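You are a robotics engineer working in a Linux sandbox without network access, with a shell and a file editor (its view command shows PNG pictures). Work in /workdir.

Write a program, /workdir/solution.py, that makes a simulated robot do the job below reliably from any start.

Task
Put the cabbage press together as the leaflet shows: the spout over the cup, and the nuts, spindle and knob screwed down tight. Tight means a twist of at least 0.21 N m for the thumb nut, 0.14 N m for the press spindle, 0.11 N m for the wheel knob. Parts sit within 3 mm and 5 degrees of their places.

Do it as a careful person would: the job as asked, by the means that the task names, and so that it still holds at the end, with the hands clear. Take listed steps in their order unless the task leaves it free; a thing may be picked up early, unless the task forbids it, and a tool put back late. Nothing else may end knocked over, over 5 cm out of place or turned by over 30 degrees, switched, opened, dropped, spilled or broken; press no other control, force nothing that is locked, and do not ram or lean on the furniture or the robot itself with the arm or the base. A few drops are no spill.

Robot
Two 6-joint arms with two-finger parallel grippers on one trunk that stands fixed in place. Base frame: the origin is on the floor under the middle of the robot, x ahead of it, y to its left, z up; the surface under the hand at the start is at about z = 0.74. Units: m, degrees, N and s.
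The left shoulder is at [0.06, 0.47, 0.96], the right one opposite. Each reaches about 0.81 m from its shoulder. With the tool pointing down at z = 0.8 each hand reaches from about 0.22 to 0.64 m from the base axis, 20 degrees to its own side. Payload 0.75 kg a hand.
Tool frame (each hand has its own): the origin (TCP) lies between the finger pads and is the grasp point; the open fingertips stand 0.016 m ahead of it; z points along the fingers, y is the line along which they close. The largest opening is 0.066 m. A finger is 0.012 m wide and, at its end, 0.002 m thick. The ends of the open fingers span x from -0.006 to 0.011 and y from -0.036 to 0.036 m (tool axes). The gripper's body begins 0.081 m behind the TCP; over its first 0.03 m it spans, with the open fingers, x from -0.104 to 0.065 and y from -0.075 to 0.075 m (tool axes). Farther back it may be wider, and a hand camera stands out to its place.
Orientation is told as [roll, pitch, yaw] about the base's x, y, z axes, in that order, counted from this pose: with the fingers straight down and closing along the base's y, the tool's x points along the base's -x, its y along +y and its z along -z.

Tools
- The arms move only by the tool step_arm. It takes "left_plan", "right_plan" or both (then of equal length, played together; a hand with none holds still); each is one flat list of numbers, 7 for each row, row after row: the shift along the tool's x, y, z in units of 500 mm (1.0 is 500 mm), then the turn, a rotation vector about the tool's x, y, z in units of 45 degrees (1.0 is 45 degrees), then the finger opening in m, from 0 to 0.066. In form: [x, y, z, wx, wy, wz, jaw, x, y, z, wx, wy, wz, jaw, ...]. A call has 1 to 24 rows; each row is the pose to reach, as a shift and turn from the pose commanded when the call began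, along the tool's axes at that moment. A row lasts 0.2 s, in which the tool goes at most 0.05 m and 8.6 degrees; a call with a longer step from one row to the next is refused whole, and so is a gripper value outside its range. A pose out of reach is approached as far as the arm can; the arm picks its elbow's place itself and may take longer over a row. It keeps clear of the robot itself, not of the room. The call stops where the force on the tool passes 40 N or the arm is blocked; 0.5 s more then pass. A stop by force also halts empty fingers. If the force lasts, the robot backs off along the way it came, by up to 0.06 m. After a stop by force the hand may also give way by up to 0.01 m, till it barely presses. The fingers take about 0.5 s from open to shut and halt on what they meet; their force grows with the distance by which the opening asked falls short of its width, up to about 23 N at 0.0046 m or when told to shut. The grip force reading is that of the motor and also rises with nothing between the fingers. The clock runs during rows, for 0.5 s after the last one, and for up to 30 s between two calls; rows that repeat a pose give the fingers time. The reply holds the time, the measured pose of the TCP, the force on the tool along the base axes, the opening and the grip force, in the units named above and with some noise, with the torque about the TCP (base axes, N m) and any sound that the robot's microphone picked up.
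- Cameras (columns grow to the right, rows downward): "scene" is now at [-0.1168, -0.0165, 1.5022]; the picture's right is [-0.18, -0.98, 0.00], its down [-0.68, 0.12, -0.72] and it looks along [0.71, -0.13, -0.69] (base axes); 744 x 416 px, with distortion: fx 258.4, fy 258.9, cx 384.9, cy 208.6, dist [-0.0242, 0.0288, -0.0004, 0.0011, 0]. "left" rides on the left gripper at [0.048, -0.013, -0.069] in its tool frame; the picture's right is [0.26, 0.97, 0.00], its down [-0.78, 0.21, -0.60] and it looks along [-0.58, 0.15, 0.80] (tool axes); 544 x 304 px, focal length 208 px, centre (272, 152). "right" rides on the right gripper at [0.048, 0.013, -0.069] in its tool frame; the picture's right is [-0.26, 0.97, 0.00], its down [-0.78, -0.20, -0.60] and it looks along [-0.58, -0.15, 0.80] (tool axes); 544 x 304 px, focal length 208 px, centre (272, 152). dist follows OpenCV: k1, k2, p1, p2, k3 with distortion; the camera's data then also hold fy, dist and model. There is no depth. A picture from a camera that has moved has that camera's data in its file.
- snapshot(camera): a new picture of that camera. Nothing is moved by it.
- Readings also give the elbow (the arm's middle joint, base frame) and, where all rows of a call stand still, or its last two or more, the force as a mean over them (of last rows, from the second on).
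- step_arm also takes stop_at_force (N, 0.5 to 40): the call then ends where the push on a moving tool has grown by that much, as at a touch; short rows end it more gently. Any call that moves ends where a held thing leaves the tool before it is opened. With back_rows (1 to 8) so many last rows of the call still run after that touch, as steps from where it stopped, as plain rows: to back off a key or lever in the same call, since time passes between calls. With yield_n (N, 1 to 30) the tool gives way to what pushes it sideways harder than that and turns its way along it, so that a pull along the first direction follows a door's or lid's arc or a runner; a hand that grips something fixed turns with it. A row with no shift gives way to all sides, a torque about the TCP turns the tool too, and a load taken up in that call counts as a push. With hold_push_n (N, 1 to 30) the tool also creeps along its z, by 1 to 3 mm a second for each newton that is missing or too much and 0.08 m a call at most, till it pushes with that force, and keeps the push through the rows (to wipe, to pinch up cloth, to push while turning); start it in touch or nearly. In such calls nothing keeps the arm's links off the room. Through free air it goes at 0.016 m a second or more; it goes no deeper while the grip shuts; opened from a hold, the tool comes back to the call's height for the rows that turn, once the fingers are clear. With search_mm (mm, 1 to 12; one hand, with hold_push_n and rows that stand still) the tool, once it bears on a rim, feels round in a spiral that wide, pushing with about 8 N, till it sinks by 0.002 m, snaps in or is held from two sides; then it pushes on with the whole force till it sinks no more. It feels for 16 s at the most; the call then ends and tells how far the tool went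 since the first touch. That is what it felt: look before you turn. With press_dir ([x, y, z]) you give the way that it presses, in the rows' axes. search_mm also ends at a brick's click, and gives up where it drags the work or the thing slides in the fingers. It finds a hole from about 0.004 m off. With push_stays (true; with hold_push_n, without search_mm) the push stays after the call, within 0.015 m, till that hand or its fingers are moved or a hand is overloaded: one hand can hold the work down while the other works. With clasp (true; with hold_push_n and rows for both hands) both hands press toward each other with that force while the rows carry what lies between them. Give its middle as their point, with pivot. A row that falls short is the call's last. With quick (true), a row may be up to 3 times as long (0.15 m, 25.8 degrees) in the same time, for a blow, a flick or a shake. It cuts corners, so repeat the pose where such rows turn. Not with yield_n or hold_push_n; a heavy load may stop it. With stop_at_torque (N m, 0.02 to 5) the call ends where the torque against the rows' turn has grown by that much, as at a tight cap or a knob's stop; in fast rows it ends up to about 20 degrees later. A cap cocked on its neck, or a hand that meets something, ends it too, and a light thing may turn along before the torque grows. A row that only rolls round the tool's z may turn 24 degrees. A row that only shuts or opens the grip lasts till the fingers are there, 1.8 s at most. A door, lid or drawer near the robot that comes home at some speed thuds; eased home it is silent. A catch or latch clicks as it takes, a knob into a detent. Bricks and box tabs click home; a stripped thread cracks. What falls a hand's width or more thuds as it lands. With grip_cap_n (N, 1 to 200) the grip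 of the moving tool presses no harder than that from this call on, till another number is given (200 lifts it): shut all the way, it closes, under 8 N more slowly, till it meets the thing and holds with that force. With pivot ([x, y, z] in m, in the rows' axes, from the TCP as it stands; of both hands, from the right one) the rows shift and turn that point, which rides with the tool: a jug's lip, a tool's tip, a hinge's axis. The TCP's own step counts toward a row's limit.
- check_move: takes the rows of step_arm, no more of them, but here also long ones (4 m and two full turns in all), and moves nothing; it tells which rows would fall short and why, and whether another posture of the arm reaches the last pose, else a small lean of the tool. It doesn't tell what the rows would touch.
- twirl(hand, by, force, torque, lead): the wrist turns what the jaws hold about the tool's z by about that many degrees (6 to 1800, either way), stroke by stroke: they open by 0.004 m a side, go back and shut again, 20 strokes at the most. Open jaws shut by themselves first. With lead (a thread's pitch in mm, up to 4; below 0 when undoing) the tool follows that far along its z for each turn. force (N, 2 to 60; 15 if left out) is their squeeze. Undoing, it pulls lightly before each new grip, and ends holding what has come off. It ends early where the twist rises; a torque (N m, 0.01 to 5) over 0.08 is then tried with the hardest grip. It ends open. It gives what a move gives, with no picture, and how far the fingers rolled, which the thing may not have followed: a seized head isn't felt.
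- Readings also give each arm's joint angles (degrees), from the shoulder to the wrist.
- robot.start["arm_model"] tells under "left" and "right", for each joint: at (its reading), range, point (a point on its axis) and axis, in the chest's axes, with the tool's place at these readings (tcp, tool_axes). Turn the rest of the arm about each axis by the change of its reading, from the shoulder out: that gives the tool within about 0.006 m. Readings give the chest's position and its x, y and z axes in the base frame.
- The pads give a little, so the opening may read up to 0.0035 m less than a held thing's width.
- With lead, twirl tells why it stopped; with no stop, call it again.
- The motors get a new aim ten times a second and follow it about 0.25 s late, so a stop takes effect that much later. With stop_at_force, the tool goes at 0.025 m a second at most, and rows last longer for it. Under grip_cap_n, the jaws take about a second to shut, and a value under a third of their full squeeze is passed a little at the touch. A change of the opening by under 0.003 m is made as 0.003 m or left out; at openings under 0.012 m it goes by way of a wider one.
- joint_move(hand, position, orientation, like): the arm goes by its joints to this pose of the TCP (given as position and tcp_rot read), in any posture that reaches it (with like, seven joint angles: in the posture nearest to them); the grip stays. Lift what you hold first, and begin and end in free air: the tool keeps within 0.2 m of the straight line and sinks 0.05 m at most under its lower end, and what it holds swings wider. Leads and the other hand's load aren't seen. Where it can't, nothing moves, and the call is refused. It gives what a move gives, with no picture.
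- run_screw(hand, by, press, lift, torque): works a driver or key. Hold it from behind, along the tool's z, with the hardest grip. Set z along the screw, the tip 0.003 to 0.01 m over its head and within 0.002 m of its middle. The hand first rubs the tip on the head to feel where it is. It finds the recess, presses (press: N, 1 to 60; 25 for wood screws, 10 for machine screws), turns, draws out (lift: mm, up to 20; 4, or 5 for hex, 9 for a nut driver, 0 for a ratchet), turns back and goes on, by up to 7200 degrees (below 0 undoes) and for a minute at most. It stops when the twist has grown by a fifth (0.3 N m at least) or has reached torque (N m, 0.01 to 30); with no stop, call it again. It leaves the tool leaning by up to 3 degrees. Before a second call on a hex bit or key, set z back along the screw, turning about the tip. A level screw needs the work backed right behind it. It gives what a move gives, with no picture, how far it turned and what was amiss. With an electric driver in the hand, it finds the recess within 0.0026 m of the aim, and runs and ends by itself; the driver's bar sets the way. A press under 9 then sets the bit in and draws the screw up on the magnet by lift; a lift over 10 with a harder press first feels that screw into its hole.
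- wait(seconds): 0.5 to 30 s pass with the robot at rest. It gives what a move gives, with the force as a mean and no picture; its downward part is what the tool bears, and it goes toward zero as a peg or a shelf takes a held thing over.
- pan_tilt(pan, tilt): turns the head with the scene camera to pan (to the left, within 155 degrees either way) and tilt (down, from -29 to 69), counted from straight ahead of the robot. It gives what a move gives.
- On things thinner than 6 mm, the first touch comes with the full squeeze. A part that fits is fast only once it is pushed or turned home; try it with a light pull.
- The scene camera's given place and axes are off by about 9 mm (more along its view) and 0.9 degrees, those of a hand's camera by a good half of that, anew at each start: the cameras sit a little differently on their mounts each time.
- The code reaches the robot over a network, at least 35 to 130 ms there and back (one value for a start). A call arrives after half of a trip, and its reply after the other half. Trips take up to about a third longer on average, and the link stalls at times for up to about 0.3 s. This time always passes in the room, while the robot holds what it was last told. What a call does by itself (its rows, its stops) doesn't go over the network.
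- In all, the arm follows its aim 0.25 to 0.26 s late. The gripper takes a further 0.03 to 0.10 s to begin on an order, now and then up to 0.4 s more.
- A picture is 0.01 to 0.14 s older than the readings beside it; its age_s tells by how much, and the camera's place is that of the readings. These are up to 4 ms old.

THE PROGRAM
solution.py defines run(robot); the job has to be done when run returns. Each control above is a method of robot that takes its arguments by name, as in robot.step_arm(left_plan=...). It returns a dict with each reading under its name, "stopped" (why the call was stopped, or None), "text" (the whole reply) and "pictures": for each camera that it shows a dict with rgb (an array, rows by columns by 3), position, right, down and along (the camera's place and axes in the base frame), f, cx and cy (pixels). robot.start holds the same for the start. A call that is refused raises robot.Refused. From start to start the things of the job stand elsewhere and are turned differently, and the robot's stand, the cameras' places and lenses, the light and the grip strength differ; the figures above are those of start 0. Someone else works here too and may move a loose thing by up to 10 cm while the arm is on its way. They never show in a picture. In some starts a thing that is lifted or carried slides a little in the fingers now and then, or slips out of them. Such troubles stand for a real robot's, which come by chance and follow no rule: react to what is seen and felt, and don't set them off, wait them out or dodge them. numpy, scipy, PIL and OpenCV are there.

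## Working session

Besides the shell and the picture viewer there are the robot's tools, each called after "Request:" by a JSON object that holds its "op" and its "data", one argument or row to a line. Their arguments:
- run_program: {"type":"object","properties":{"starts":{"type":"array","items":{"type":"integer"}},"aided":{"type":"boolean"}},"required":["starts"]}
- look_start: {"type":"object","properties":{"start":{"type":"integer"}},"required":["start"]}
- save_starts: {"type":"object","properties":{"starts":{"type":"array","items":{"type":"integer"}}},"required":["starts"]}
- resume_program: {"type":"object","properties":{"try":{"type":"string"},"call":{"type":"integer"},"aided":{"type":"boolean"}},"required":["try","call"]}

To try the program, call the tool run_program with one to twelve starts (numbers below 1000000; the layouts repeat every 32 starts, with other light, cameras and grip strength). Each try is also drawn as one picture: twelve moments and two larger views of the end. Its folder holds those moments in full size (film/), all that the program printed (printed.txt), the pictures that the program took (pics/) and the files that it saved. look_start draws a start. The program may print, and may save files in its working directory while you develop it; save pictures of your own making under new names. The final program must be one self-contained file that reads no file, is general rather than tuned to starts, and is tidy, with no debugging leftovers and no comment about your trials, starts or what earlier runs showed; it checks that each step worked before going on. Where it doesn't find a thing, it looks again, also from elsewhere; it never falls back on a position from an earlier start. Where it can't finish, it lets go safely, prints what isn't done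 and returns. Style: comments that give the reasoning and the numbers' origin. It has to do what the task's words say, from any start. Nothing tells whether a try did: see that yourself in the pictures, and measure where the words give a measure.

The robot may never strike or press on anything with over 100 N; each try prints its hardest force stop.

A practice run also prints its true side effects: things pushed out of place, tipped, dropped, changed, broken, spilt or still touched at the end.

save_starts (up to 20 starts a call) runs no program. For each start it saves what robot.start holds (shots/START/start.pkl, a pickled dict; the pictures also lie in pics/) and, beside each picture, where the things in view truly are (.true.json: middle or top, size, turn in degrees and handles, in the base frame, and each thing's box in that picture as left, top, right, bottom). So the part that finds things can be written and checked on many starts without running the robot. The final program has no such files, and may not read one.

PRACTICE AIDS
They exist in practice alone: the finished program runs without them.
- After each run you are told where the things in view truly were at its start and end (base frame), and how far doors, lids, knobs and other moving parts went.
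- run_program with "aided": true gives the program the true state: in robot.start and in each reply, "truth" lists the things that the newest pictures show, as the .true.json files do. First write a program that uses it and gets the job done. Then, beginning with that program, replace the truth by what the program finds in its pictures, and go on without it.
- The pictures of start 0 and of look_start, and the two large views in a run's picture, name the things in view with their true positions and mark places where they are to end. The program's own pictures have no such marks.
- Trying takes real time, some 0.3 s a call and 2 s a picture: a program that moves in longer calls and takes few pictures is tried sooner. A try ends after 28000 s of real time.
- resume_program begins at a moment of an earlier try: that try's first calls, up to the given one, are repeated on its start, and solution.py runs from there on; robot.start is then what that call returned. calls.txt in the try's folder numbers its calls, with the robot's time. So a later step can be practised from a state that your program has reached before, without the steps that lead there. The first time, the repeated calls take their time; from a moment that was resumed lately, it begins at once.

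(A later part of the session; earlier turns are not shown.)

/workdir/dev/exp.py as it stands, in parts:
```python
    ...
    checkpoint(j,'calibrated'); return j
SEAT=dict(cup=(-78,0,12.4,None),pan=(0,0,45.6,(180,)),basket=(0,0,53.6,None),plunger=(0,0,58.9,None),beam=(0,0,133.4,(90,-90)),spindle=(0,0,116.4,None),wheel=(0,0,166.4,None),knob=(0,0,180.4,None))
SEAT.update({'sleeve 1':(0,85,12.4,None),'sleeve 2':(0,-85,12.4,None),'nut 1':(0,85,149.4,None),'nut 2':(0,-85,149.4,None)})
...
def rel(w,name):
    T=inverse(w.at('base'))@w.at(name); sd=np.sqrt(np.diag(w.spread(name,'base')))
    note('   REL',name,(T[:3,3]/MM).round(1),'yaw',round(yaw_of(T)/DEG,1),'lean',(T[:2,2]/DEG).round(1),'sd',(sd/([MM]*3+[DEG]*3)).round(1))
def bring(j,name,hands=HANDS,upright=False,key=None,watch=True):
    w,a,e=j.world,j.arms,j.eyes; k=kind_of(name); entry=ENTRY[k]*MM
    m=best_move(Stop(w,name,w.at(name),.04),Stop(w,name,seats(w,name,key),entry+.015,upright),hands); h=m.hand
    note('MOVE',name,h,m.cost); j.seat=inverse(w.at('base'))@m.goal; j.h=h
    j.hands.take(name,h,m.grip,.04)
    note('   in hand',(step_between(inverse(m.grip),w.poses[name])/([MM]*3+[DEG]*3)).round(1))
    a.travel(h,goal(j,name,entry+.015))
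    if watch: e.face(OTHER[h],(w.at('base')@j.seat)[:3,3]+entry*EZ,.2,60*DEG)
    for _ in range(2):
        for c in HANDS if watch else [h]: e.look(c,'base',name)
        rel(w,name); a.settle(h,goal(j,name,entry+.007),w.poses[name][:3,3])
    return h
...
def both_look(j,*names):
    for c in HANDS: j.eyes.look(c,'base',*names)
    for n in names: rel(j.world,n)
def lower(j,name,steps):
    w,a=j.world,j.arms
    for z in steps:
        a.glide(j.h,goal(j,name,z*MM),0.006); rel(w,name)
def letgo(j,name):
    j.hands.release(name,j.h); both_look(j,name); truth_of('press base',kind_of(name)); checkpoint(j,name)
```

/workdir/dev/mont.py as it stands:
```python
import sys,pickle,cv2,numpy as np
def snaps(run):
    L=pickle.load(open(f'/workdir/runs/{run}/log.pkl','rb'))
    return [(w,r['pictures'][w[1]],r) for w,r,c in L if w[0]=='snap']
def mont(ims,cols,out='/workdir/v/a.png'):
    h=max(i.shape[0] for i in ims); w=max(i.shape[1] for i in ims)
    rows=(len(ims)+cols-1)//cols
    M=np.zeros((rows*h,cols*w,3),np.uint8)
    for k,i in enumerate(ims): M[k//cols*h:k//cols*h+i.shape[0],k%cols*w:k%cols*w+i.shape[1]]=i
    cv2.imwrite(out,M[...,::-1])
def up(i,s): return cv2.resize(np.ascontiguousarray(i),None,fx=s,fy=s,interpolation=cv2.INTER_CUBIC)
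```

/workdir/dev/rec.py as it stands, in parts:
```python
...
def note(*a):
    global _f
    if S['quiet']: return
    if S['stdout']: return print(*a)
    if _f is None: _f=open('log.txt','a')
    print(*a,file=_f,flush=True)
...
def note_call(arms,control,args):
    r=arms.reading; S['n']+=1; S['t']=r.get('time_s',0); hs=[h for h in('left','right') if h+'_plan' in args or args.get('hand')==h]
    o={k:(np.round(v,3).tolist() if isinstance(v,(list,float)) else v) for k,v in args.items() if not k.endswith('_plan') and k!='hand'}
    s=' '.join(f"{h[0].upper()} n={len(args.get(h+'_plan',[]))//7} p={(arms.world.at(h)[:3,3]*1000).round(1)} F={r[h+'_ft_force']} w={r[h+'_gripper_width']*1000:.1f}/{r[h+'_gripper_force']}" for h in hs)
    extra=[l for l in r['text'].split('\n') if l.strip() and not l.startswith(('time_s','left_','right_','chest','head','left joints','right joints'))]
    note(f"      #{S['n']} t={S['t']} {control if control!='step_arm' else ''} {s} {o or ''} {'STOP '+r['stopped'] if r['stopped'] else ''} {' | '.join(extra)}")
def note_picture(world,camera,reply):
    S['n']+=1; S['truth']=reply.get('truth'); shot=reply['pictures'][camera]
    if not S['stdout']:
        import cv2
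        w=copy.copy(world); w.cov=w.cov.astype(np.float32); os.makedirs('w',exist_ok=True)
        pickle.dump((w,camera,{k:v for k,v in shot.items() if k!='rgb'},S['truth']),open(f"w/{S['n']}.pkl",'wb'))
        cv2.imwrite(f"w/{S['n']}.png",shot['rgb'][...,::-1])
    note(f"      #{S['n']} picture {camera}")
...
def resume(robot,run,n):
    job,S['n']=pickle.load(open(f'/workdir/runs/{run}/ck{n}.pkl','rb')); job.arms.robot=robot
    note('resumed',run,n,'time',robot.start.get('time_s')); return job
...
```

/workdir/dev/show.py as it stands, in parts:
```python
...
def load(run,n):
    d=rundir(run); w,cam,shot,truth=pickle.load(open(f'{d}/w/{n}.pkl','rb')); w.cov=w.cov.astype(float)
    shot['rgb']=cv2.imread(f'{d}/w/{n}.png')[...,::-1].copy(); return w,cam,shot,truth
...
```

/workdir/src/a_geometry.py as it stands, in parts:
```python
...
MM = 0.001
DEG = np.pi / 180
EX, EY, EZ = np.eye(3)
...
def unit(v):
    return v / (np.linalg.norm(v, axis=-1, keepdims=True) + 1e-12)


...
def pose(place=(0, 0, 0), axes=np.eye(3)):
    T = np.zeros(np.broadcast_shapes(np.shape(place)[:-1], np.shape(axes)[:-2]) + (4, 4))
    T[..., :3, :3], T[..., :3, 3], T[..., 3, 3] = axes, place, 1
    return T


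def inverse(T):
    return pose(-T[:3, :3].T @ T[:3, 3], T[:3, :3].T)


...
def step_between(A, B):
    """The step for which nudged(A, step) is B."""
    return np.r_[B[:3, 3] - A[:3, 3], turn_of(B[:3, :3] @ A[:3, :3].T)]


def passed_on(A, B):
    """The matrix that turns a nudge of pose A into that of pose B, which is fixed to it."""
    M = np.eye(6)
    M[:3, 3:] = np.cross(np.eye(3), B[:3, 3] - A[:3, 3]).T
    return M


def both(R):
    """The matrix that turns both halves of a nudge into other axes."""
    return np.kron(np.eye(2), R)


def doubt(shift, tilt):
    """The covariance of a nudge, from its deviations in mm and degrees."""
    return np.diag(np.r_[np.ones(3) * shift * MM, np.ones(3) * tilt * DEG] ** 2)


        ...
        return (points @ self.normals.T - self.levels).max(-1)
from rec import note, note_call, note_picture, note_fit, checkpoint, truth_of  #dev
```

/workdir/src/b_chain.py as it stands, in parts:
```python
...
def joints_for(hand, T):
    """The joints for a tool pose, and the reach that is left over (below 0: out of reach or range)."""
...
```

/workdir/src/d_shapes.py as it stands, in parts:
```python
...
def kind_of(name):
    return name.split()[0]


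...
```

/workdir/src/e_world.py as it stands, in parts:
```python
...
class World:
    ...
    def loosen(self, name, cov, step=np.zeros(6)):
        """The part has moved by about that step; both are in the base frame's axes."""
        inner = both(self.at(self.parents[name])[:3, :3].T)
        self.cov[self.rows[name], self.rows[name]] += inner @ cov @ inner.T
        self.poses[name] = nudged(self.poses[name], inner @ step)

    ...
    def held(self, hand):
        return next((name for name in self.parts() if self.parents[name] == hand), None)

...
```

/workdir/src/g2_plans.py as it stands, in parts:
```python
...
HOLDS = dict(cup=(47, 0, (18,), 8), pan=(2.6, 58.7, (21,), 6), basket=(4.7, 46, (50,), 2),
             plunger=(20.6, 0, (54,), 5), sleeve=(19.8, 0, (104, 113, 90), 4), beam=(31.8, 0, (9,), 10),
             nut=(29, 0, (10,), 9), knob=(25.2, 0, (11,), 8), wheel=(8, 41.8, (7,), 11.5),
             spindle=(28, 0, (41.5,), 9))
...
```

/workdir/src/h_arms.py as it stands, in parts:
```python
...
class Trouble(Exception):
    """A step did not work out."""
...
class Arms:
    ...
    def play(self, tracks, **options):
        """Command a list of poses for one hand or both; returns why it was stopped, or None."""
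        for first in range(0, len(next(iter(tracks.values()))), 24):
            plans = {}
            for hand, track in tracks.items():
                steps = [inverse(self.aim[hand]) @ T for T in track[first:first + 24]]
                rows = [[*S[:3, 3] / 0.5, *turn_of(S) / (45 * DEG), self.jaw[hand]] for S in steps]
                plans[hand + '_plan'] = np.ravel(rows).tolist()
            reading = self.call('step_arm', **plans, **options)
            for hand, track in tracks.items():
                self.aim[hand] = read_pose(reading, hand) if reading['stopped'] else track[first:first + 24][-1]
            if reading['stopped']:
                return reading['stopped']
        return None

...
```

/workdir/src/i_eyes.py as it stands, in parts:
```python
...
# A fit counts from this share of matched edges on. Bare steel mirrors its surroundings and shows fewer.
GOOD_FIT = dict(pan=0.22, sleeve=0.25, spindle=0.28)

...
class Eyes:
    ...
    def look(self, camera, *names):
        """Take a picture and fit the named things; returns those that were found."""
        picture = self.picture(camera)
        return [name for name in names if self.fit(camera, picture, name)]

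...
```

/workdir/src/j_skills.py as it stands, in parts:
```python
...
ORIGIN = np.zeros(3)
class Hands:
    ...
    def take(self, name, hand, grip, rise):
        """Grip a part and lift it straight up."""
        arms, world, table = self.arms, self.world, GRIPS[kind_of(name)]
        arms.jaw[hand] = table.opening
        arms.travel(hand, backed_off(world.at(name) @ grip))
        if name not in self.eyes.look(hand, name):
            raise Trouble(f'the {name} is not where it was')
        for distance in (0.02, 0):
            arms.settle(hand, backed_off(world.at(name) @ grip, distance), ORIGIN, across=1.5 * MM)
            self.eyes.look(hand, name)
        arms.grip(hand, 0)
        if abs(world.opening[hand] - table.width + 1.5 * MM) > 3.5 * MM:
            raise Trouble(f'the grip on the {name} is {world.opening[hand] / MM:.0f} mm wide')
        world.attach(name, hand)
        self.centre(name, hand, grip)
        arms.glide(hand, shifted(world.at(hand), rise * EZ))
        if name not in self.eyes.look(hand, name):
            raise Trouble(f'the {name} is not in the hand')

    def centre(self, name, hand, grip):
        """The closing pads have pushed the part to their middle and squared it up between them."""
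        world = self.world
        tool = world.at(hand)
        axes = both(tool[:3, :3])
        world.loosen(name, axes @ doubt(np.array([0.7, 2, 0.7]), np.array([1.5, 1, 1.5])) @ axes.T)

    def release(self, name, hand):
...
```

View /workdir/v/a.png

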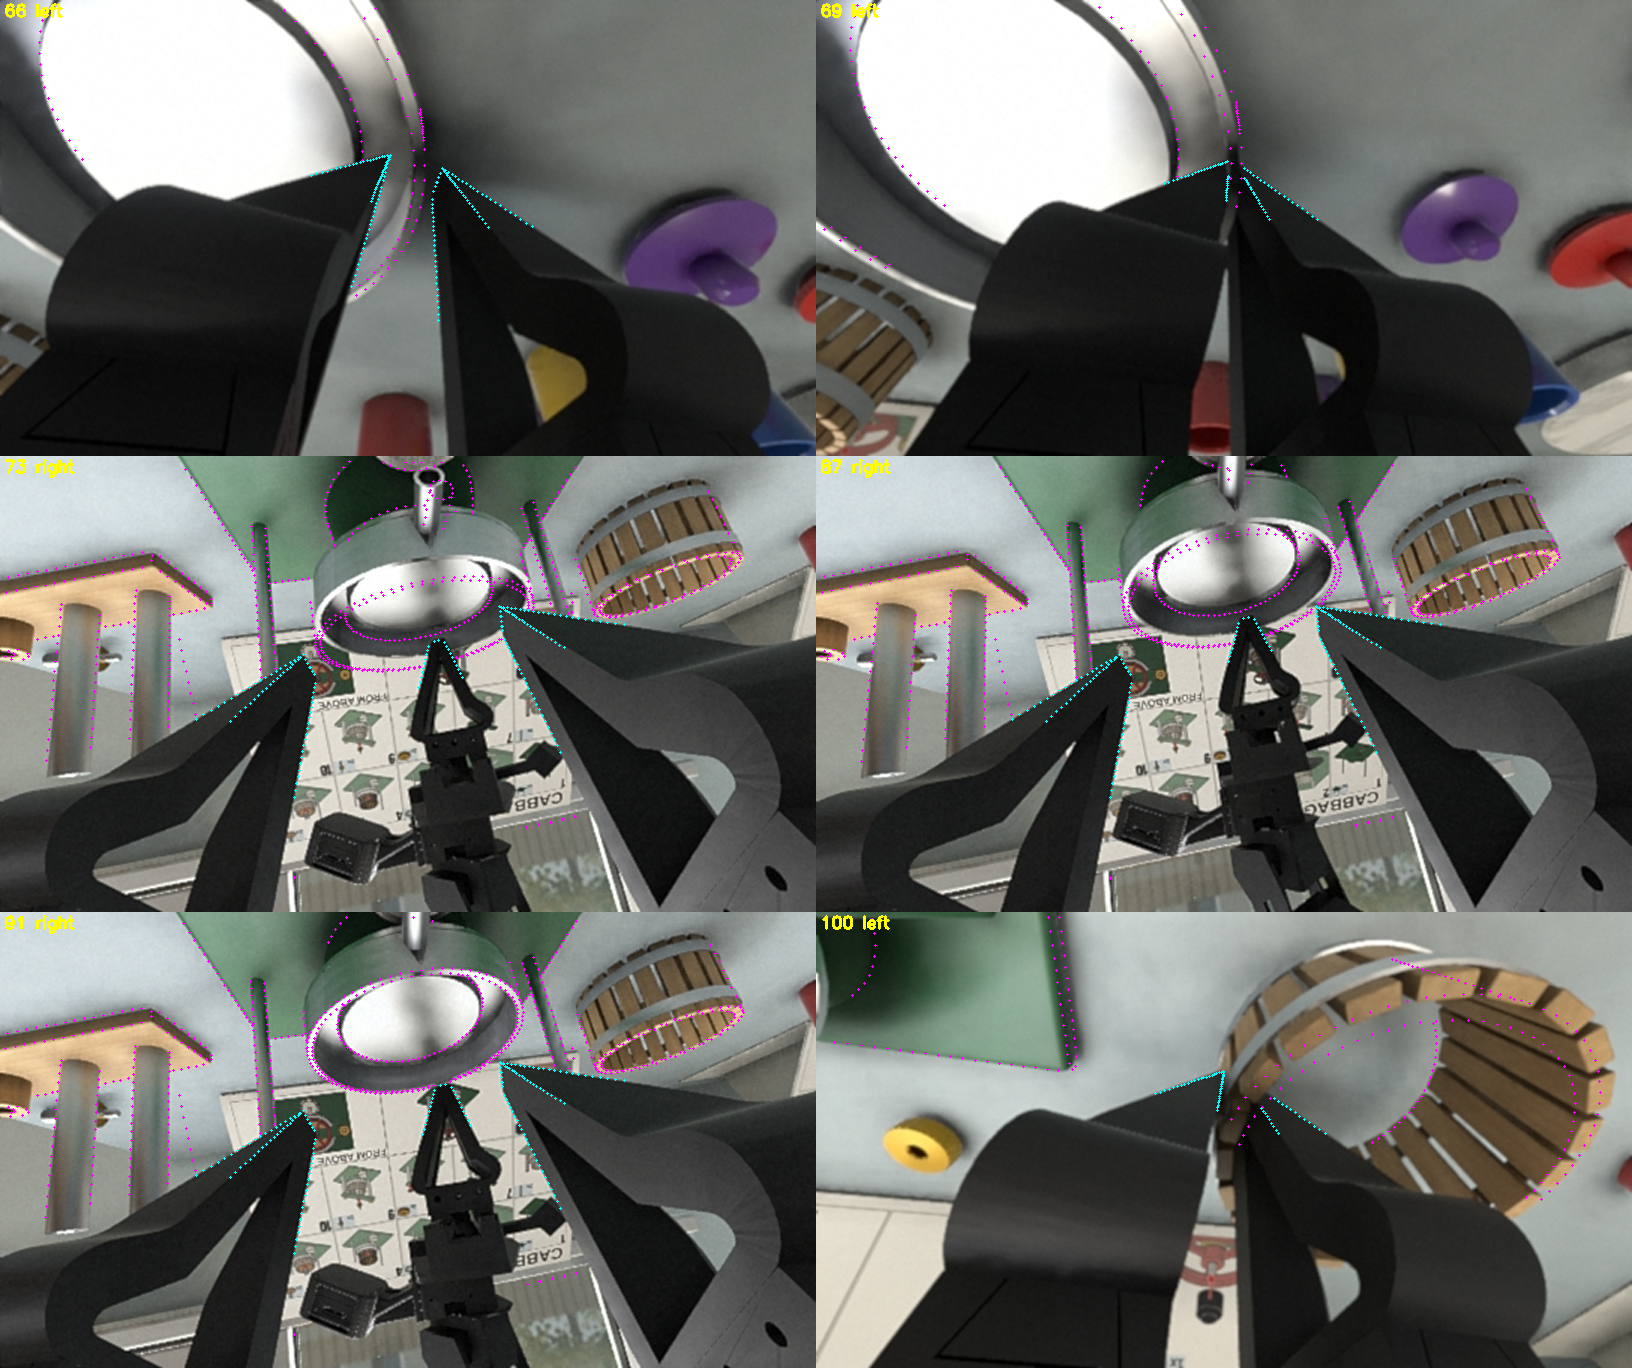

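```bash
cd /workdir; python - <<'E'
import re
def sub(f,a,b):
    s=open(f).read(); assert a in s,(f,a); open(f,'w').write(s.replace(a,b,1))
sub('src/j_skills.py','''        tool = world.at(hand)
        axes = both(tool[:3, :3])
        world.loosen(name, axes @ doubt(np.array([0.7, 2, 0.7]), np.array([1.5, 1, 1.5])) @ axes.T)
''','''        world.loosen(name, self.play(name, np.array([0.7, 2, 0.7]), np.array([1.5, 2, 1.5])))
        if HOLDS[kind_of(name)][1]:      # held by its wall, it droops till the wall's rim meets a finger
            tips = world.at(hand) @ pose(0.012 * EZ)
            axis = unit(np.cross(world.at(name)[:3, 3] - tips[:3, 3], -EZ))
            droop = passed_on(tips, world.at(name)) @ np.r_[ORIGIN, axis] * DEG
            world.loosen(name, np.outer(droop, droop) * 4 ** 2, 6 * droop)

    def play(self, name, shift, tilt):
        """The covariance of a held part's slide in the fingers; the deviations are in the tool's axes."""
        pads = self.world.at(self.world.parents[name]) @ pose(0.006 * EZ)
        M = passed_on(pads, self.world.at(name)) @ both(pads[:3, :3])
        return M @ doubt(shift, tilt) @ M.T
''')
sub('src/j_skills.py','''        if name not in self.eyes.look(hand, name):
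            raise Trouble(f'the {name} is not in the hand')''','''        self.eyes.look(hand, name)''')
sub('src/i_eyes.py',"dict(pan=0.22, sleeve=0.25, spindle=0.28)","dict(pan=0.22, sleeve=0.25, spindle=0.28, basket=0.28)")
sub('dev/rec.py','''    extra=[l for''','''    if not S['stdout']:
        if control=='step_arm': S['pending']=(S['n'],hs,dict(arms.world.joints),{h:arms.world.held(h) for h in hs},bool(r['stopped']) or len(o)>0,{h:r[h+'_ft_force'] for h in hs})
    extra=[l for''')
sub('dev/rec.py','''def note_picture''','''def note_aim(arms):
    if not S['stdout']: pickle.dump((*S['pending'],dict(arms.aim)),open('lag.pkl','ab'))
def note_picture''')
sub('src/h_arms.py','''            if reading['stopped']:
                return reading['stopped']''','''            note_aim(self)  #dev
            if reading['stopped']:
                return reading['stopped']''')
sub('src/a_geometry.py','note_fit, ','note_fit, note_aim, ')
sub('dev/exp.py',"pan=(0,0,45.6,(180,))","pan=(0,0,40,(180,))")
sub('dev/exp.py',"cup=(-78,0,12.4,None)","cup=(-77.5,0,13.8,None)")
sub('dev/exp.py',"pan=3,","pan=7,")
sub('dev/exp.py',"basket=(0,0,53.6,None),plunger=(0,0,58.9,None)","basket=(0,0,48,None),plunger=(0,0,53.3,None)")
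sub('dev/exp.py',"        rel(w,name); a.settle","        rel(w,name); note('   in hand',(step_between(inverse(m.grip),w.poses[name])/([MM]*3+[DEG]*3)).round(1)); a.settle")
E
cat > solution.py <<'E'
import sys; sys.path.insert(0,'/workdir/dev')
from exp import *
def run(robot):
    j=resume(robot,'014_start7',58)
    for name,steps in (('pan',(3,0,-3)),('basket',(3,0,-3)),('plunger',(50,30,5,0,-3))):
        bring(j,name); lower(j,name,steps); both_look(j,name); letgo(j,name)
E
tail -45 runs/014_start7/calls.txt | head -5; ls runs/014_start7
```

```text
56 80.7 s step_arm
57 80.9 s snapshot
58 81.3 s snapshot
59 85.7 s step_arm
60 85.9 s snapshot
calls.txt
ck28.pkl
ck58.pkl
ck91.pkl
film
film.png
log.txt
pics
printed.txt
solution.py
w
```

Request:
{"op": "resume_program", "data": {
  "try": "014_start7",
  "call": 58,
  "aided": true
}}

```text
start 7: the program crashed; ended at 225 s after 106 calls; force stops 0; side effects: none; picture: runs/015_start7/film.png
truly, at the start (base frame, m): juice cup middle [0.356, 0.288, 0.753], turned 63.0 degrees; juice pan middle [0.335, 0.474, 0.755], turned -17.0 degrees; slatted press basket middle [0.497, 0.325, 0.771], turned 174.0 degrees; press plunger middle [0.276, -0.071, 0.772], turned -90.0 degrees; column sleeve middle [0.506, -0.073, 0.812], turned -83.0 degrees; column sleeve middle [0.513, -0.128, 0.812], turned -83.0 degrees; cross beam middle [0.367, -0.142, 0.748], turned -93.0 degrees; hand wheel middle [0.269, -0.186, 0.747], turned -107.0 degrees; thumb nut middle [0.559, 0.132, 0.747], turned 41.0 degrees; thumb nut middle [0.244, 0.024, 0.747], turned -93.0 degrees; press spindle middle [0.593, -0.195, 0.753], turned 23.0 degrees; wheel knob middle [0.266, 0.339, 0.751], turned 47.0 degrees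; press base middle [0.419, 0.11, 0.823], turned -90.0 degrees; peg board middle [0.514, -0.133, 0.758], turned -83.0 degrees; press leaflet middle [0.706, 0.134, 0.873], turned -91.0 degrees; red dip pot middle [0.52, 0.57, 0.762], turned -90.0 degrees
truly, at the end (base frame, m): juice cup middle [0.357, 0.102, 0.767], turned 4.0 degrees; juice pan middle [0.367, 0.018, 0.769], turned -73.0 degrees; slatted press basket middle [0.525, 0.13, 0.786], turned 92.0 degrees; press plunger middle [0.276, -0.071, 0.772], turned -90.0 degrees; column sleeve middle [0.506, -0.073, 0.812], turned -83.0 degrees; column sleeve middle [0.513, -0.128, 0.812], turned -83.0 degrees; cross beam middle [0.367, -0.143, 0.748], turned -93.0 degrees; hand wheel middle [0.269, -0.186, 0.747], turned -107.0 degrees; thumb nut middle [0.559, 0.132, 0.747], turned 41.0 degrees; thumb nut middle [0.244, 0.024, 0.747], turned -93.0 degrees; press spindle middle [0.593, -0.195, 0.753], turned 23.0 degrees; wheel knob middle [0.266, 0.339, 0.751], turned 47.0 degrees; press base middle [0.408, 0.106, 0.823], turned -84.0 degrees; peg board middle [0.514, -0.133, 0.758], turned -83.0 degrees; press leaflet middle [0.706, 0.134, 0.873], turned -91.0 degrees
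Traceback (most recent call last):
  File "solution.py", line 6, in run
    bring(j,name); lower(j,name,steps); both_look(j,name); letgo(j,name)
    ~~~~~^^^^^^^^
  File "/workdir/dev/exp.py", line 35, in bring
    j.hands.take(name,h,m.grip,.04)
    ~~~~~~~~~~~~^^^^^^^^^^^^^^^^^^^
  File "/workdir/src/j_skills.py", line 26, in take
    raise Trouble(f'the grip on the {name} is {world.opening[hand] / MM:.0f} mm wide')
h_arms.Trouble: the grip on the plunger is 0 mm wide
```

```bash
cd /workdir; cut -c1-170 runs/015_start7/log.txt | grep -v "fit base: ok" | head -110
```

```text
resumed 014_start7 58 time 81.3
MOVE pan left 0.5933935922157514
travel left [0.341 0.544 0.807] spare 1.9 rows 18
      #59 t=85.8  L n=17 p=[346.2 540.9 809.2] F=[1.1, -1.0, 2.9] w=16.5/0.0   
      #60 picture left
        fit pan: ok  q=0.50 n=114 sur=14 step=[-0.8 -3.8  1.6 -0.5 -0.2 -0.1]
   settle left [ -5.7  -0.2 -21.2] 0.6
      #61 t=87.3  L n=2 p=[341.6 539.4 786. ] F=[0.9, 1.3, 3.0] w=16.5/0.0   
   settle left [-0.1  2.3  1. ] 0.4
      #62 t=88.1  L n=1 p=[341.8 539.8 785.5] F=[2.4, -0.4, 3.4] w=16.5/0.1   
   settle left [-0.3  1.9  1.5] 0.6
      #63 t=89.0  L n=1 p=[341.9 541.6 785.2] F=[1.2, -0.6, 3.2] w=16.5/0.0   
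   settle left [-0.5  0.1  1.8] 0.7
      #64 picture left
        fit pan: ok  q=0.38 n=92 sur=0 step=[ 0.2 -0.1 -0.1 -0.  -0.1 -0. ]
   settle left [ -0.3  -0.1 -18.3] 0.6
      #65 t=90.3  L n=2 p=[341.5 540.6 767.6] F=[-6.8, 1.0, 11.0] w=16.6/0.3   
   settle left [ 0.   1.1 -0.6] 0.5
      #66 picture left
        fit pan: ok  q=0.32 n=87 sur=0 step=[ 0.2 -0.  -0.1 -0.  -0.   0. ]
      #67 t=91.5  L n=1 p=[342.1 540.6 767.9] F=[-6.1, 0.1, 9.0] w=1.3/33.1   
      #68 t=93.0  L n=4 p=[337.1 538.5 799.4] F=[-0.8, -0.2, -7.5] w=1.3/32.9   
      #69 picture left
        fit pan: ok  q=0.42 n=84 sur=5 step=[ 3.  -2.   5.7 -6.4 -1.3  2. ]
   in hand [-3.   0.7  1.   0.4 -1.5 -2.5]
travel left [0.503 0.125 0.831] spare 2.0 rows 23
      #70 t=98.7  L n=22 p=[505.9 126.  833.4] F=[0.7, 0.5, 1.6] w=1.3/32.6   
travel right [0.375 0.087 0.876] spare 10.0 rows 6
      #71 t=100.3  R n=5 p=[375.3  85.9 877. ] F=[-6.5, -15.9, -0.3] w=65.9/0.0   
      #72 picture left
        fit base: out of sight
        fit pan: ok  q=0.28 n=83 sur=1 step=[-0.2  0.1 -0.1 -0.4 -0.  -0.2]
      #73 picture right
        fit pan: NO  q=0.10 n=251 sur=1 step=[-0.1 -0.2 -0.4 -0.4  0.2 -0.2]
   REL pan [ 2.   0.3 63.9] yaw -179.8 lean [-0.1  0.6] sd [0.7 0.8 0.8 0.4 0.5 0.9]
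   in hand [-2.9  0.6  1.1  0.4 -1.8 -2.4]
   settle left [-2.  -0.3 -9.9] 0.6
      #74 t=102.0  L n=2 p=[505.6 126.7 825.1] F=[1.3, 0.5, 4.1] w=1.3/32.2   
   settle left [-2.3 -1.2 -2.3] 0.3
      #75 t=102.8  L n=1 p=[505.9 126.3 824.1] F=[3.5, -1.1, 6.5] w=1.3/33.4   
   settle left [-2.6 -0.8 -1.2] 0.3
      #76 t=103.7  L n=1 p=[503.9 127.2 823.1] F=[3.5, -0.2, 5.0] w=1.4/33.0   
   settle left [-0.6 -1.9 -0.2] 0.5
      #77 t=104.6  L n=1 p=[503.5 127.6 821.4] F=[-9.6, 10.7, 4.8] w=1.3/32.9   
   settle left [-0.1 -2.3  1.3] 0.8
      #78 t=105.4  L n=1 p=[503.4 127.1 821.2] F=[-7.9, 9.8, 5.0] w=1.3/32.6   
   settle left [-0.  -1.7  1.5] 0.7
      #79 t=106.3  L n=1 p=[503.5 123.8 818.9] F=[2.8, 0.2, 1.8] w=1.3/32.6   
   settle left [-0.2  1.2  4.4] 0.6
      #80 picture left
        fit base: out of sight
        fit pan: NO  q=0.13 n=83 sur=1 step=[ 0.  -0.1  0.1  0.1  0.1  0.1]
      #81 picture right
        fit pan: NO  q=0.11 n=255 sur=3 step=[ 0.2  0.5 -0.7  0.   0.7  0.1]
   REL pan [ 0.3 -1.2 49.6] yaw 179.9 lean [-0.4 -0.4] sd [0.7 0.8 0.8 0.4 0.5 0.9]
   in hand [-2.9  0.6  1.1  0.4 -1.8 -2.4]
   settle left [-0.2  1.2  4.4] 0.6
      #82 t=108.0  L n=2 p=[503.2 125.1 818.4] F=[2.8, -3.4, -2.4] w=1.3/33.0   
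   settle left [0.3 0.5 4.2] 0.3
      #83 t=108.8  L n=1 p=[503.1 125.5 818.3] F=[14.9, -12.9, -4.3] w=1.3/32.9   
   settle left [ 0.5 -0.   4.2] 0.4
      #84 t=109.7  L n=1 p=[502.7 125.9 818.5] F=[3.3, -4.2, -6.2] w=1.4/33.4   
   settle left [ 0.8 -0.5  3.9] 0.4
      #85 t=110.5  L n=1 p=[502.4 126.  820.8] F=[13.7, -13.0, -6.8] w=1.4/32.8   
   settle left [ 1.2 -0.6  1.6] 0.4
      #86 t=111.4  L n=1 p=[502.8 125.8 821.2] F=[13.0, -11.0, -5.6] w=1.4/32.5   
   settle left [ 0.8 -0.7  1.4] 0.4
      #87 t=112.3  L n=1 p=[503.3 126.3 821.5] F=[15.3, -13.2, -4.5] w=1.3/33.5   
   settle left [ 0.1 -1.4  1.5] 0.5
      #88 t=113.3  L n=2 p=[504.  125.8 821.6] F=[-1.7, 0.6, 0.2] w=1.3/33.0   
   REL pan [ 0.7  0.7 52.4] yaw 179.6 lean [-0.5  0.1] sd [0.7 0.8 0.8 0.4 0.5 0.9]
      #89 t=114.7  L n=3 p=[504.6 125.1 816.1] F=[-5.0, 3.8, 4.7] w=1.3/33.1   
   REL pan [ 1.3 -0.2 47. ] yaw 179.8 lean [-0.4  0.3] sd [0.7 0.8 0.8 0.4 0.5 0.9]
      #90 t=115.8  L n=2 p=[505.4 124.7 815.6] F=[-10.8, 10.8, 14.8] w=1.3/33.1   
   REL pan [ 2.2 -0.8 46.4] yaw 179.9 lean [-0.6  0.5] sd [0.7 0.8 0.8 0.4 0.5 0.9]
      #91 picture left
        fit base: out of sight
        fit pan: NO  q=0.17 n=83 sur=1 step=[ 0.1  0.1  0.  -0.1  0.1 -0. ]
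      #92 picture right
        fit pan: NO  q=0.13 n=257 sur=2 step=[ 0.4 -0.  -0.6 -0.2 -0.   1. ]
   REL pan [ 2.2 -0.9 46.4] yaw 179.9 lean [-0.6  0.5] sd [0.7 0.8 0.8 0.4 0.5 0.9]
      #93 t=117.5  L n=1 p=[505.3 124.7 806.6] F=[-3.6, 3.7, 6.6] w=16.3/0.4   
      #94 t=119.0  L n=4 p=[500.8 128.  825.8] F=[1.1, -0.4, -4.5] w=16.3/0.0   
      #95 picture left
        fit pan: ok  q=0.46 n=113 sur=4 step=[-1.2  0.5  1.7  0.3 -0.2 -0. ]
      #96 picture right
        fit pan: ok  q=0.49 n=262 sur=3 step=[0.4 0.8 0.4 0.  0.2 1. ]
   REL pan [ 0.4  0.3 39.9] yaw -178.9 lean [-0.1  0. ] sd [0.3 0.2 0.2 0.3 0.3 0.5]
        TRUTH juice pan [0.435, 0.11, 0.795] yaw -89.0 tilt 0 [0.78, 0.81] 
        TRUTH press base [0.419, 0.11, 0.823] yaw -90.0 tilt 0 [0.74, 0.907] 
==== pan after call 96 t=119.0 cpu=4
MOVE basket left 0.16456359730108178
travel left [0.506 0.28  0.832] spare 2.0 rows 14
      #97 t=123.3  L n=13 p=[504.9 277.1 823.3] F=[8.1, -4.6, -3.9] w=19.4/0.1   
      #98 picture left
        fit basket: ok  q=0.43 n=204 sur=3 step=[ 0.1 -0.   1.1  0.2 -0.2  0. ]
   settle left [  1.3   2.4 -10.3] 1.0
      #99 t=124.9  L n=2 p=[505.9 278.  813. ] F=[0.7, -0.3, 3.8] w=19.4/0.1   
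   settle left [ 0.3  1.6 -1. ] 0.2
      #100 t=125.7  L n=1 p=[504.  281.8 810.6] F=[-3.6, 1.3, 2.2] w=19.4/0.0   
   settle left [ 2.2 -2.2  1.4] 0.9
      #101 t=126.6  L n=1 p=[506.4 280.9 810.3] F=[4.5, -1.4, -0.7] w=19.4/0.1   
   settle left [-0.2 -1.3  1.7] 0.1
      #102 picture left
        fit basket: ok  q=0.40 n=206 sur=2 step=[ 0.1  0.1  0.4  0.1 -0.3 -0. ]
   settle left [ -0.2  -1.3 -17.9] 0.2
      #103 t=128.1  L n=3 p=[507.1 278.2 793. ] F=[0.7, 0.1, 2.9] w=19.4/0.0   
   settle left [-0.9  1.4 -1. ] 0.3
      #104 t=128.9  L n=1 p=[503.7 279.3 790.9] F=[-5.4, 1.6, 2.3] w=19.4/0.1   
   settle left [2.5 0.3 1.1] 0.8
```

```bash
cd /workdir; cut -c1-150 runs/015_start7/log.txt | grep -v "fit base: ok" | tail -n +111 | grep -v "settle" | head -90
```

```text
      #105 t=129.8  L n=1 p=[505.5 279.1 791. ] F=[-1.8, 0.1, 2.5] w=19.4/0.0   
      #106 picture left
        fit basket: ok  q=0.37 n=192 sur=2 step=[ 0.   0.3  0.4  0.1 -0.2 -0. ]
      #107 t=131.2  L n=1 p=[506.7 279.9 790.5] F=[-0.2, -0.9, 2.8] w=4.2/33.2   
      #108 t=132.7  L n=4 p=[499.7 283.  815.3] F=[-0.4, -0.8, -7.2] w=4.2/32.8   
      #109 picture left
        fit basket: ok  q=0.44 n=139 sur=4 step=[-2.2  4.   4.8  5.8  0.7  1.5]
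   in hand [ 2.2  0.1 -1.3  0.3 -0.3 -1.7]
travel left [0.403 0.097 0.859] spare 2.0 rows 13
      #110 t=136.0  L n=12 p=[440.  145.1 847.4] F=[-0.2, 5.5, -0.1] w=4.5/33.1   left hand out of reach, approached as far as the arm can: row 10 (ro
travel right [0.343 0.081 0.906] spare 2.0 rows 4
      #111 t=137.3  R n=3 p=[344.7  80.7 894.8] F=[6.2, 17.1, -2.0] w=65.9/0.1   
      #112 picture left
        fit base: NO  q=0.04 n=77 sur=2 step=[-0.6 -0.7  0.1 -0.   0.2 -0.2]
        fit basket: NO  q=0.09 n=116 sur=0 step=[-0.1 -0.1  0.   0.2 -0.1 -0. ]
      #113 picture right
        fit base: NO  q=0.09 n=133 sur=2 step=[-0.3 -0.7 -0.3  0.1 -0.  -0.1]
        fit basket: NO  q=0.22 n=37 sur=1 step=[-0.1  0.6  0.2 -0.1 -0.   0.1]
   REL basket [29.9 63.2 57.4] yaw 109.7 lean [ 0.1 -1.2] sd [0.7 0.7 0.7 0.4 0.3 1.7]
   in hand [ 2.2  0.1 -1.3  0.3 -0.3 -1.7]
      #114 t=139.6  L n=6 p=[444.1 143.1 847.6] F=[-5.6, 17.8, 0.9] w=4.5/32.3   left hand out of reach, approached as far as the arm can: row 4 (row 
      #115 t=140.4  L n=6 p=[444.2 142.8 847.6] F=[-4.5, 18.1, 0.8] w=4.5/33.1   left hand out of reach, approached as far as the arm can: row 1 (row 
      #116 t=141.3  L n=6 p=[444.2 142.6 847.6] F=[-4.0, 15.7, 0.0] w=4.5/33.2   left hand out of reach, approached as far as the arm can: row 1 (row 
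      #117 t=142.1  L n=6 p=[444.2 142.2 847.8] F=[-2.9, 16.1, -0.4] w=4.5/33.1   left hand out of reach, approached as far as the arm can: row 1 (row
      #118 t=143.0  L n=6 p=[444.3 142.1 847.8] F=[-3.0, 15.8, 1.1] w=4.5/32.7   left hand out of reach, approached as far as the arm can: row 1 (row 
      #119 t=143.9  L n=6 p=[444.3 141.9 847.8] F=[-3.1, 15.7, 0.6] w=4.5/32.8   left hand out of reach, approached as far as the arm can: row 1 (row 
      #120 picture left
        fit base: NO  q=0.12 n=98 sur=3 step=[-0.9  0.9 -0.   0.1  0.2  0.1]
        fit basket: NO  q=0.11 n=77 sur=1 step=[-0.  -0.1  0.1  0.3 -0.1 -0.1]
      #121 picture right
        fit base: NO  q=0.09 n=153 sur=1 step=[-0.4  0.1 -0.4 -0.1  0.   0.1]
        fit basket: ok  q=0.37 n=49 sur=0 step=[-0.  -0.1 -0.3  0.2 -0.1 -0.1]
   REL basket [36.8 56.2 57.9] yaw 103.5 lean [-0.  -1.9] sd [0.7 0.6 0.5 0.3 0.3 1.7]
   in hand [ 2.2  0.1 -1.3  0.2 -0.2 -1.7]
      #122 t=145.4  L n=6 p=[444.2 141.9 847.5] F=[-2.6, 15.0, 0.2] w=4.5/33.1   left hand out of reach, approached as far as the arm can: row 1 (row 
      #123 t=146.3  L n=6 p=[444.2 141.7 847.5] F=[-2.3, 14.6, 0.9] w=4.5/33.0   left hand out of reach, approached as far as the arm can: row 1 (row 
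      #124 t=147.1  L n=6 p=[444.2 141.5 847.5] F=[-1.4, 14.5, 1.2] w=4.5/33.4   left hand out of reach, approached as far as the arm can: row 1 (row 
      #125 t=148.0  L n=6 p=[444.2 141.4 847.5] F=[-1.5, 14.3, 0.7] w=4.5/33.3   left hand out of reach, approached as far as the arm can: row 1 (row 
      #126 t=148.8  L n=6 p=[444.2 140.9 847.9] F=[-1.2, 14.5, 1.0] w=4.5/32.9   left hand out of reach, approached as far as the arm can: row 1 (row 
      #127 t=149.7  L n=6 p=[444.2 140.7 847.9] F=[-0.8, 13.5, 0.5] w=4.5/33.3   left hand out of reach, approached as far as the arm can: row 1 (row 
      #128 t=152.6  L n=11 p=[444.3 132.  836.1] F=[-2.6, -8.9, 8.1] w=4.2/32.9   
   REL basket [42.9 29.  46. ] yaw 86.0 lean [-1.1  3.1] sd [0.7 0.6 0.6 0.3 0.3 1.7]
      #129 t=155.1  L n=9 p=[459.4 128.3 839.7] F=[-24.4, -6.0, 17.2] w=4.2/33.1   
   REL basket [57.7 23.6 49.1] yaw 87.4 lean [-1.1  6.1] sd [0.8 0.7 0.6 0.3 0.4 1.7]
      #130 t=156.7  L n=11 p=[479.  125.2 839.1] F=[3.6, -5.7, 1.8] w=4.5/33.0  STOP stopped in row 6 (left hand): the arm was blocked (hand on someth
   REL basket [78.  19.5 49. ] yaw 88.5 lean [-2.2  8.2] sd [0.8 0.7 0.7 0.4 0.4 1.7]
      #131 picture left
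        fit base: NO  q=0.00 n=21 sur=0 step=[-0. -0.  0. -0.  0.  0.]
        fit basket: NO  q=0.06 n=139 sur=0 step=[0.  0.1 0.  0.  0.1 0. ]
      #132 picture right
        fit base: NO  q=0.10 n=159 sur=2 step=[ 0.1  0.6  0.  -0.1  0.   0.1]
        fit basket: ok  q=0.34 n=102 sur=1 step=[-0.3  0.   0.1  0.5 -0.1 -0. ]
   REL basket [77.8 19.5 49.1] yaw 88.5 lean [-2.2  7.9] sd [0.7 0.6 0.5 0.3 0.4 1.7]
      #133 t=158.4  L n=1 p=[479.4 127.3 839. ] F=[6.5, -5.2, -1.2] w=18.2/0.0   stops so far: 1
      #134 t=159.9  L n=4 p=[473.2 130.8 868.1] F=[1.2, -0.5, -4.6] w=18.2/0.1   stops so far: 1
      #135 picture left
        fit base: NO  q=0.00 n=20 sur=0 step=[ 0.  0. -0.  0. -0.  0.]
        fit basket: NO  q=0.10 n=196 sur=1 step=[ 0.7 -0.2 -0.3 -0.7 -0.7  0.1]
      #136 picture right
        fit base: NO  q=0.08 n=158 sur=2 step=[-0.5 -0.3 -0.2  0.2 -0.  -0. ]
        fit basket: NO  q=0.04 n=128 sur=0 step=[ 0.   0.1  0.1 -0.2  0.2 -0. ]
   REL basket [78.5 21.4 49. ] yaw 87.9 lean [-2.3  7.8] sd [1.2 1.2 1.1 1.  1.1 2. ]
        TRUTH slatted press basket [0.525, 0.13, 0.786] yaw 92.0 tilt 1 [0.754, 0.817] 
        TRUTH press base [0.408, 0.106, 0.823] yaw -84.0 tilt 0 [0.74, 0.907] 
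==== basket after call 136 t=159.9 cpu=7
MOVE plunger left 0.2077810038943478
travel left [ 0.279 -0.068  0.839] spare 1.2 rows 10
      #137 t=162.0  L n=9 p=[436.3  81.9 865.4] F=[-7.7, 6.7, 0.7] w=34.2/0.2   left hand out of reach, approached as far as the arm can: row 3 (row 3
      #138 picture left
        fit plunger: ok  q=0.36 n=38 sur=2 step=[ 0.5  0.8 -1.4  0.1 -0.2 -0. ]
      #139 t=163.3  L n=20 p=[422.5  77.8 851.5] F=[10.4, -10.2, -2.9] w=34.2/0.1   left hand out of reach, approached as far as the arm can: row 2 (r
      #140 t=164.1  L n=20 p=[422.   78.3 851.1] F=[9.9, -10.2, -2.3] w=34.2/0.1   left hand out of reach, approached as far as the arm can: row 1 (ro
      #141 t=165.0  L n=21 p=[421.5  78.7 850.7] F=[9.8, -9.9, -2.9] w=34.2/0.0   left hand out of reach, approached as far as the arm can: row 1 (row
      #142 t=169.9  L n=21 p=[308.2 295.2 846.6] F=[6.0, -5.3, -3.8] w=34.2/0.3   stops so far: 1
      #143 t=175.3  L n=24 p=[354.4 563.9 913.6] F=[-7.8, -1.4, -0.6] w=34.2/0.0   stops so far: 1
      #144 t=177.8  L n=9 p=[371.9 666.8 936.9] F=[-7.4, -3.4, -1.9] w=34.2/0.0   stops so far: 1
      #145 t=183.3  L n=24 p=[560.7 463.5 912.9] F=[-14.7, 0.7, -1.1] w=34.2/0.1   stops so far: 1
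      #146 t=185.3  L n=24 p=[613.9 407.  905.1] F=[-8.1, 2.0, -0.1] w=34.2/0.0   left hand out of reach, approached as far as the arm can: row 7 (row
      #147 t=186.2  L n=24 p=[615.9 405.1 903.6] F=[-5.1, 0.7, 1.7] w=34.2/0.1   left hand out of reach, approached as far as the arm can: row 1 (row 
      #148 t=187.1  L n=21 p=[618.1 403.6 900.8] F=[-3.0, 1.0, 2.0] w=34.2/0.1   left hand out of reach, approached as far as the arm can: row 1 (row 
      #149 picture left
        fit plunger: out of sight
      #150 t=192.7  L n=24 p=[ 450.4  313.4 1111.3] F=[11.0, -2.0, 3.6] w=34.2/0.0   stops so far: 1
      #151 t=198.2  L n=24 p=[ 270.8  229.1 1323.8] F=[-7.0, 2.6, -7.7] w=34.2/0.1   stops so far: 1
      #152 t=200.9  L n=16 p=[ 203.1  201.4 1397.9] F=[-3.6, 4.4, -4.6] w=34.2/0.0   left hand out of reach, approached as far as the arm can: row 10 
      #153 t=203.2  L n=24 p=[ 218.8  282.3 1406.6] F=[1.8, -0.6, 4.1] w=34.2/0.0   left hand out of reach, approached as far as the arm can: row 8 (r
      #154 t=204.4  L n=24 p=[ 208.1  301.3 1416.1] F=[2.6, -1.7, 6.5] w=34.2/0.0   left hand out of reach, approached as far as the arm can: row 3 (r
      #155 t=205.5  L n=10 p=[ 206.   301.1 1419.9] F=[1.0, 0.0, -2.7] w=34.2/0.0   left hand out of reach, approached as far as the arm can: row 2 (r
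      #156 t=206.8  L n=24 p=[ 209.3  321.  1428.3] F=[1.2, -0.7, -1.8] w=34.2/0.0   left hand out of reach, approached as far as the arm can: row 3 (
      #157 t=207.6  L n=11 p=[ 208.6  321.6 1429.8] F=[0.4, -1.8, -4.1] w=34.2/0.1   left hand out of reach, approached as far as the arm can: row 1 (
```

```bash
cd /workdir; grep -E "^      #(110|114|130) " runs/015_start7/log.txt; python - <<'E'
import sys; sys.path[:0]=['/workdir/dev','/workdir/src']
from rec import *
from i_eyes import *
f=open('/workdir/runs/015_start7/lag.pkl','rb')
while 1:
    try: n,hs,q,held,sp,F,aim=pickle.load(f)
    except EOFError: break
    if 105<n<116 and 'left' in hs: print(n,(q['left']/DEG).round(1),(joints_for('left',aim['left'])[0]/DEG).round(1))
st=pickle.load(open('shots/7/start.pkl','rb')); print([ (j['range']) for j in st['arm_model']['left']['joints']] if 'joints' in st['arm_model']['left'] else st['arm_model']['left'])
E
python dev/show.py 015 72 80 81 109 112 113
```

```text
      #110 t=136.0  L n=12 p=[440.  145.1 847.4] F=[-0.2, 5.5, -0.1] w=4.5/33.1   left hand out of reach, approached as far as the arm can: row 10 (row 10: the arm would meet the other arm; short by 0.014 m and 5.0 degrees)
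      #114 t=139.6  L n=6 p=[444.1 143.1 847.6] F=[-5.6, 17.8, 0.9] w=4.5/32.3   left hand out of reach, approached as far as the arm can: row 4 (row 4: the arm would meet the other arm; short by 0.013 m and 4.0 degrees)
      #130 t=156.7  L n=11 p=[479.  125.2 839.1] F=[3.6, -5.7, 1.8] w=4.5/33.0  STOP stopped in row 6 (left hand): the arm was blocked (hand on something outside); the commanded pose is now the measured one stops so far: 1 | stopped in row 6 (left hand): the arm was blocked (hand on something outside); the commanded pose is now the measured one
107 [-24.8  39.1  84.7   4.6  56.4 -33.4] [-24.5  39.2  85.    4.7  56.2 -33.7]
108 [-24.8  36.5  84.1   4.4  61.5 -33.4] [-24.5  35.2  83.7   4.7  61.5 -33.6]
110 [-42.7  37.2  76.2   5.6  68.   14.1] [-49.3  36.8  74.2   4.9  69.3  27.5]
114 [-42.7  38.2  74.2   6.   69.3  19.9] [-55.8  37.8  72.8   4.   69.4  41. ]
115 [-42.8  38.2  74.2   6.1  69.3  19.8] [-62.3  37.   75.    2.7  68.   48.6]
{'at': [34.08, 5.53, 0.0, 95.16, 0.0, 80.49, 33.84], 'range': [[-175.0, 175.0], [-104.0, 70.0], [0.0, 0.0], [2.0, 178.0], [-175.0, 175.0], [-105.0, 126.0], [-175.0, 175.0]], 'point': [[0.06, 0.47, -0.048], [0.06, 0.47, 0.0], [0.06, 0.47, 0.0], [0.133, 0.4206, 0.2929], [0.2958, 0.3105, 0.2558], [0.3772, 0.2554, 0.2373], [0.3754, 0.2566, 0.1325]], 'axis': [[0.0, 0.0, -1.0], [0.5604, 0.8282, 0.0], [0.0, 0.0, 0.0], [0.5604, 0.8282, 0.0], [-0.8139, 0.5507, 0.1854], [0.5604, 0.8282, 0.0], [0.017, -0.0115, 0.9998]], 'slides': [False, False, False, False, False, False, False], 'tcp': [0.3739, 0.2577, 0.0376], 'tool_axes': [[-0.9999, 0.0033, 0.0163], [0.0035, 0.9999, 0.0114], [-0.0162, 0.0115, -0.9998]]}
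```

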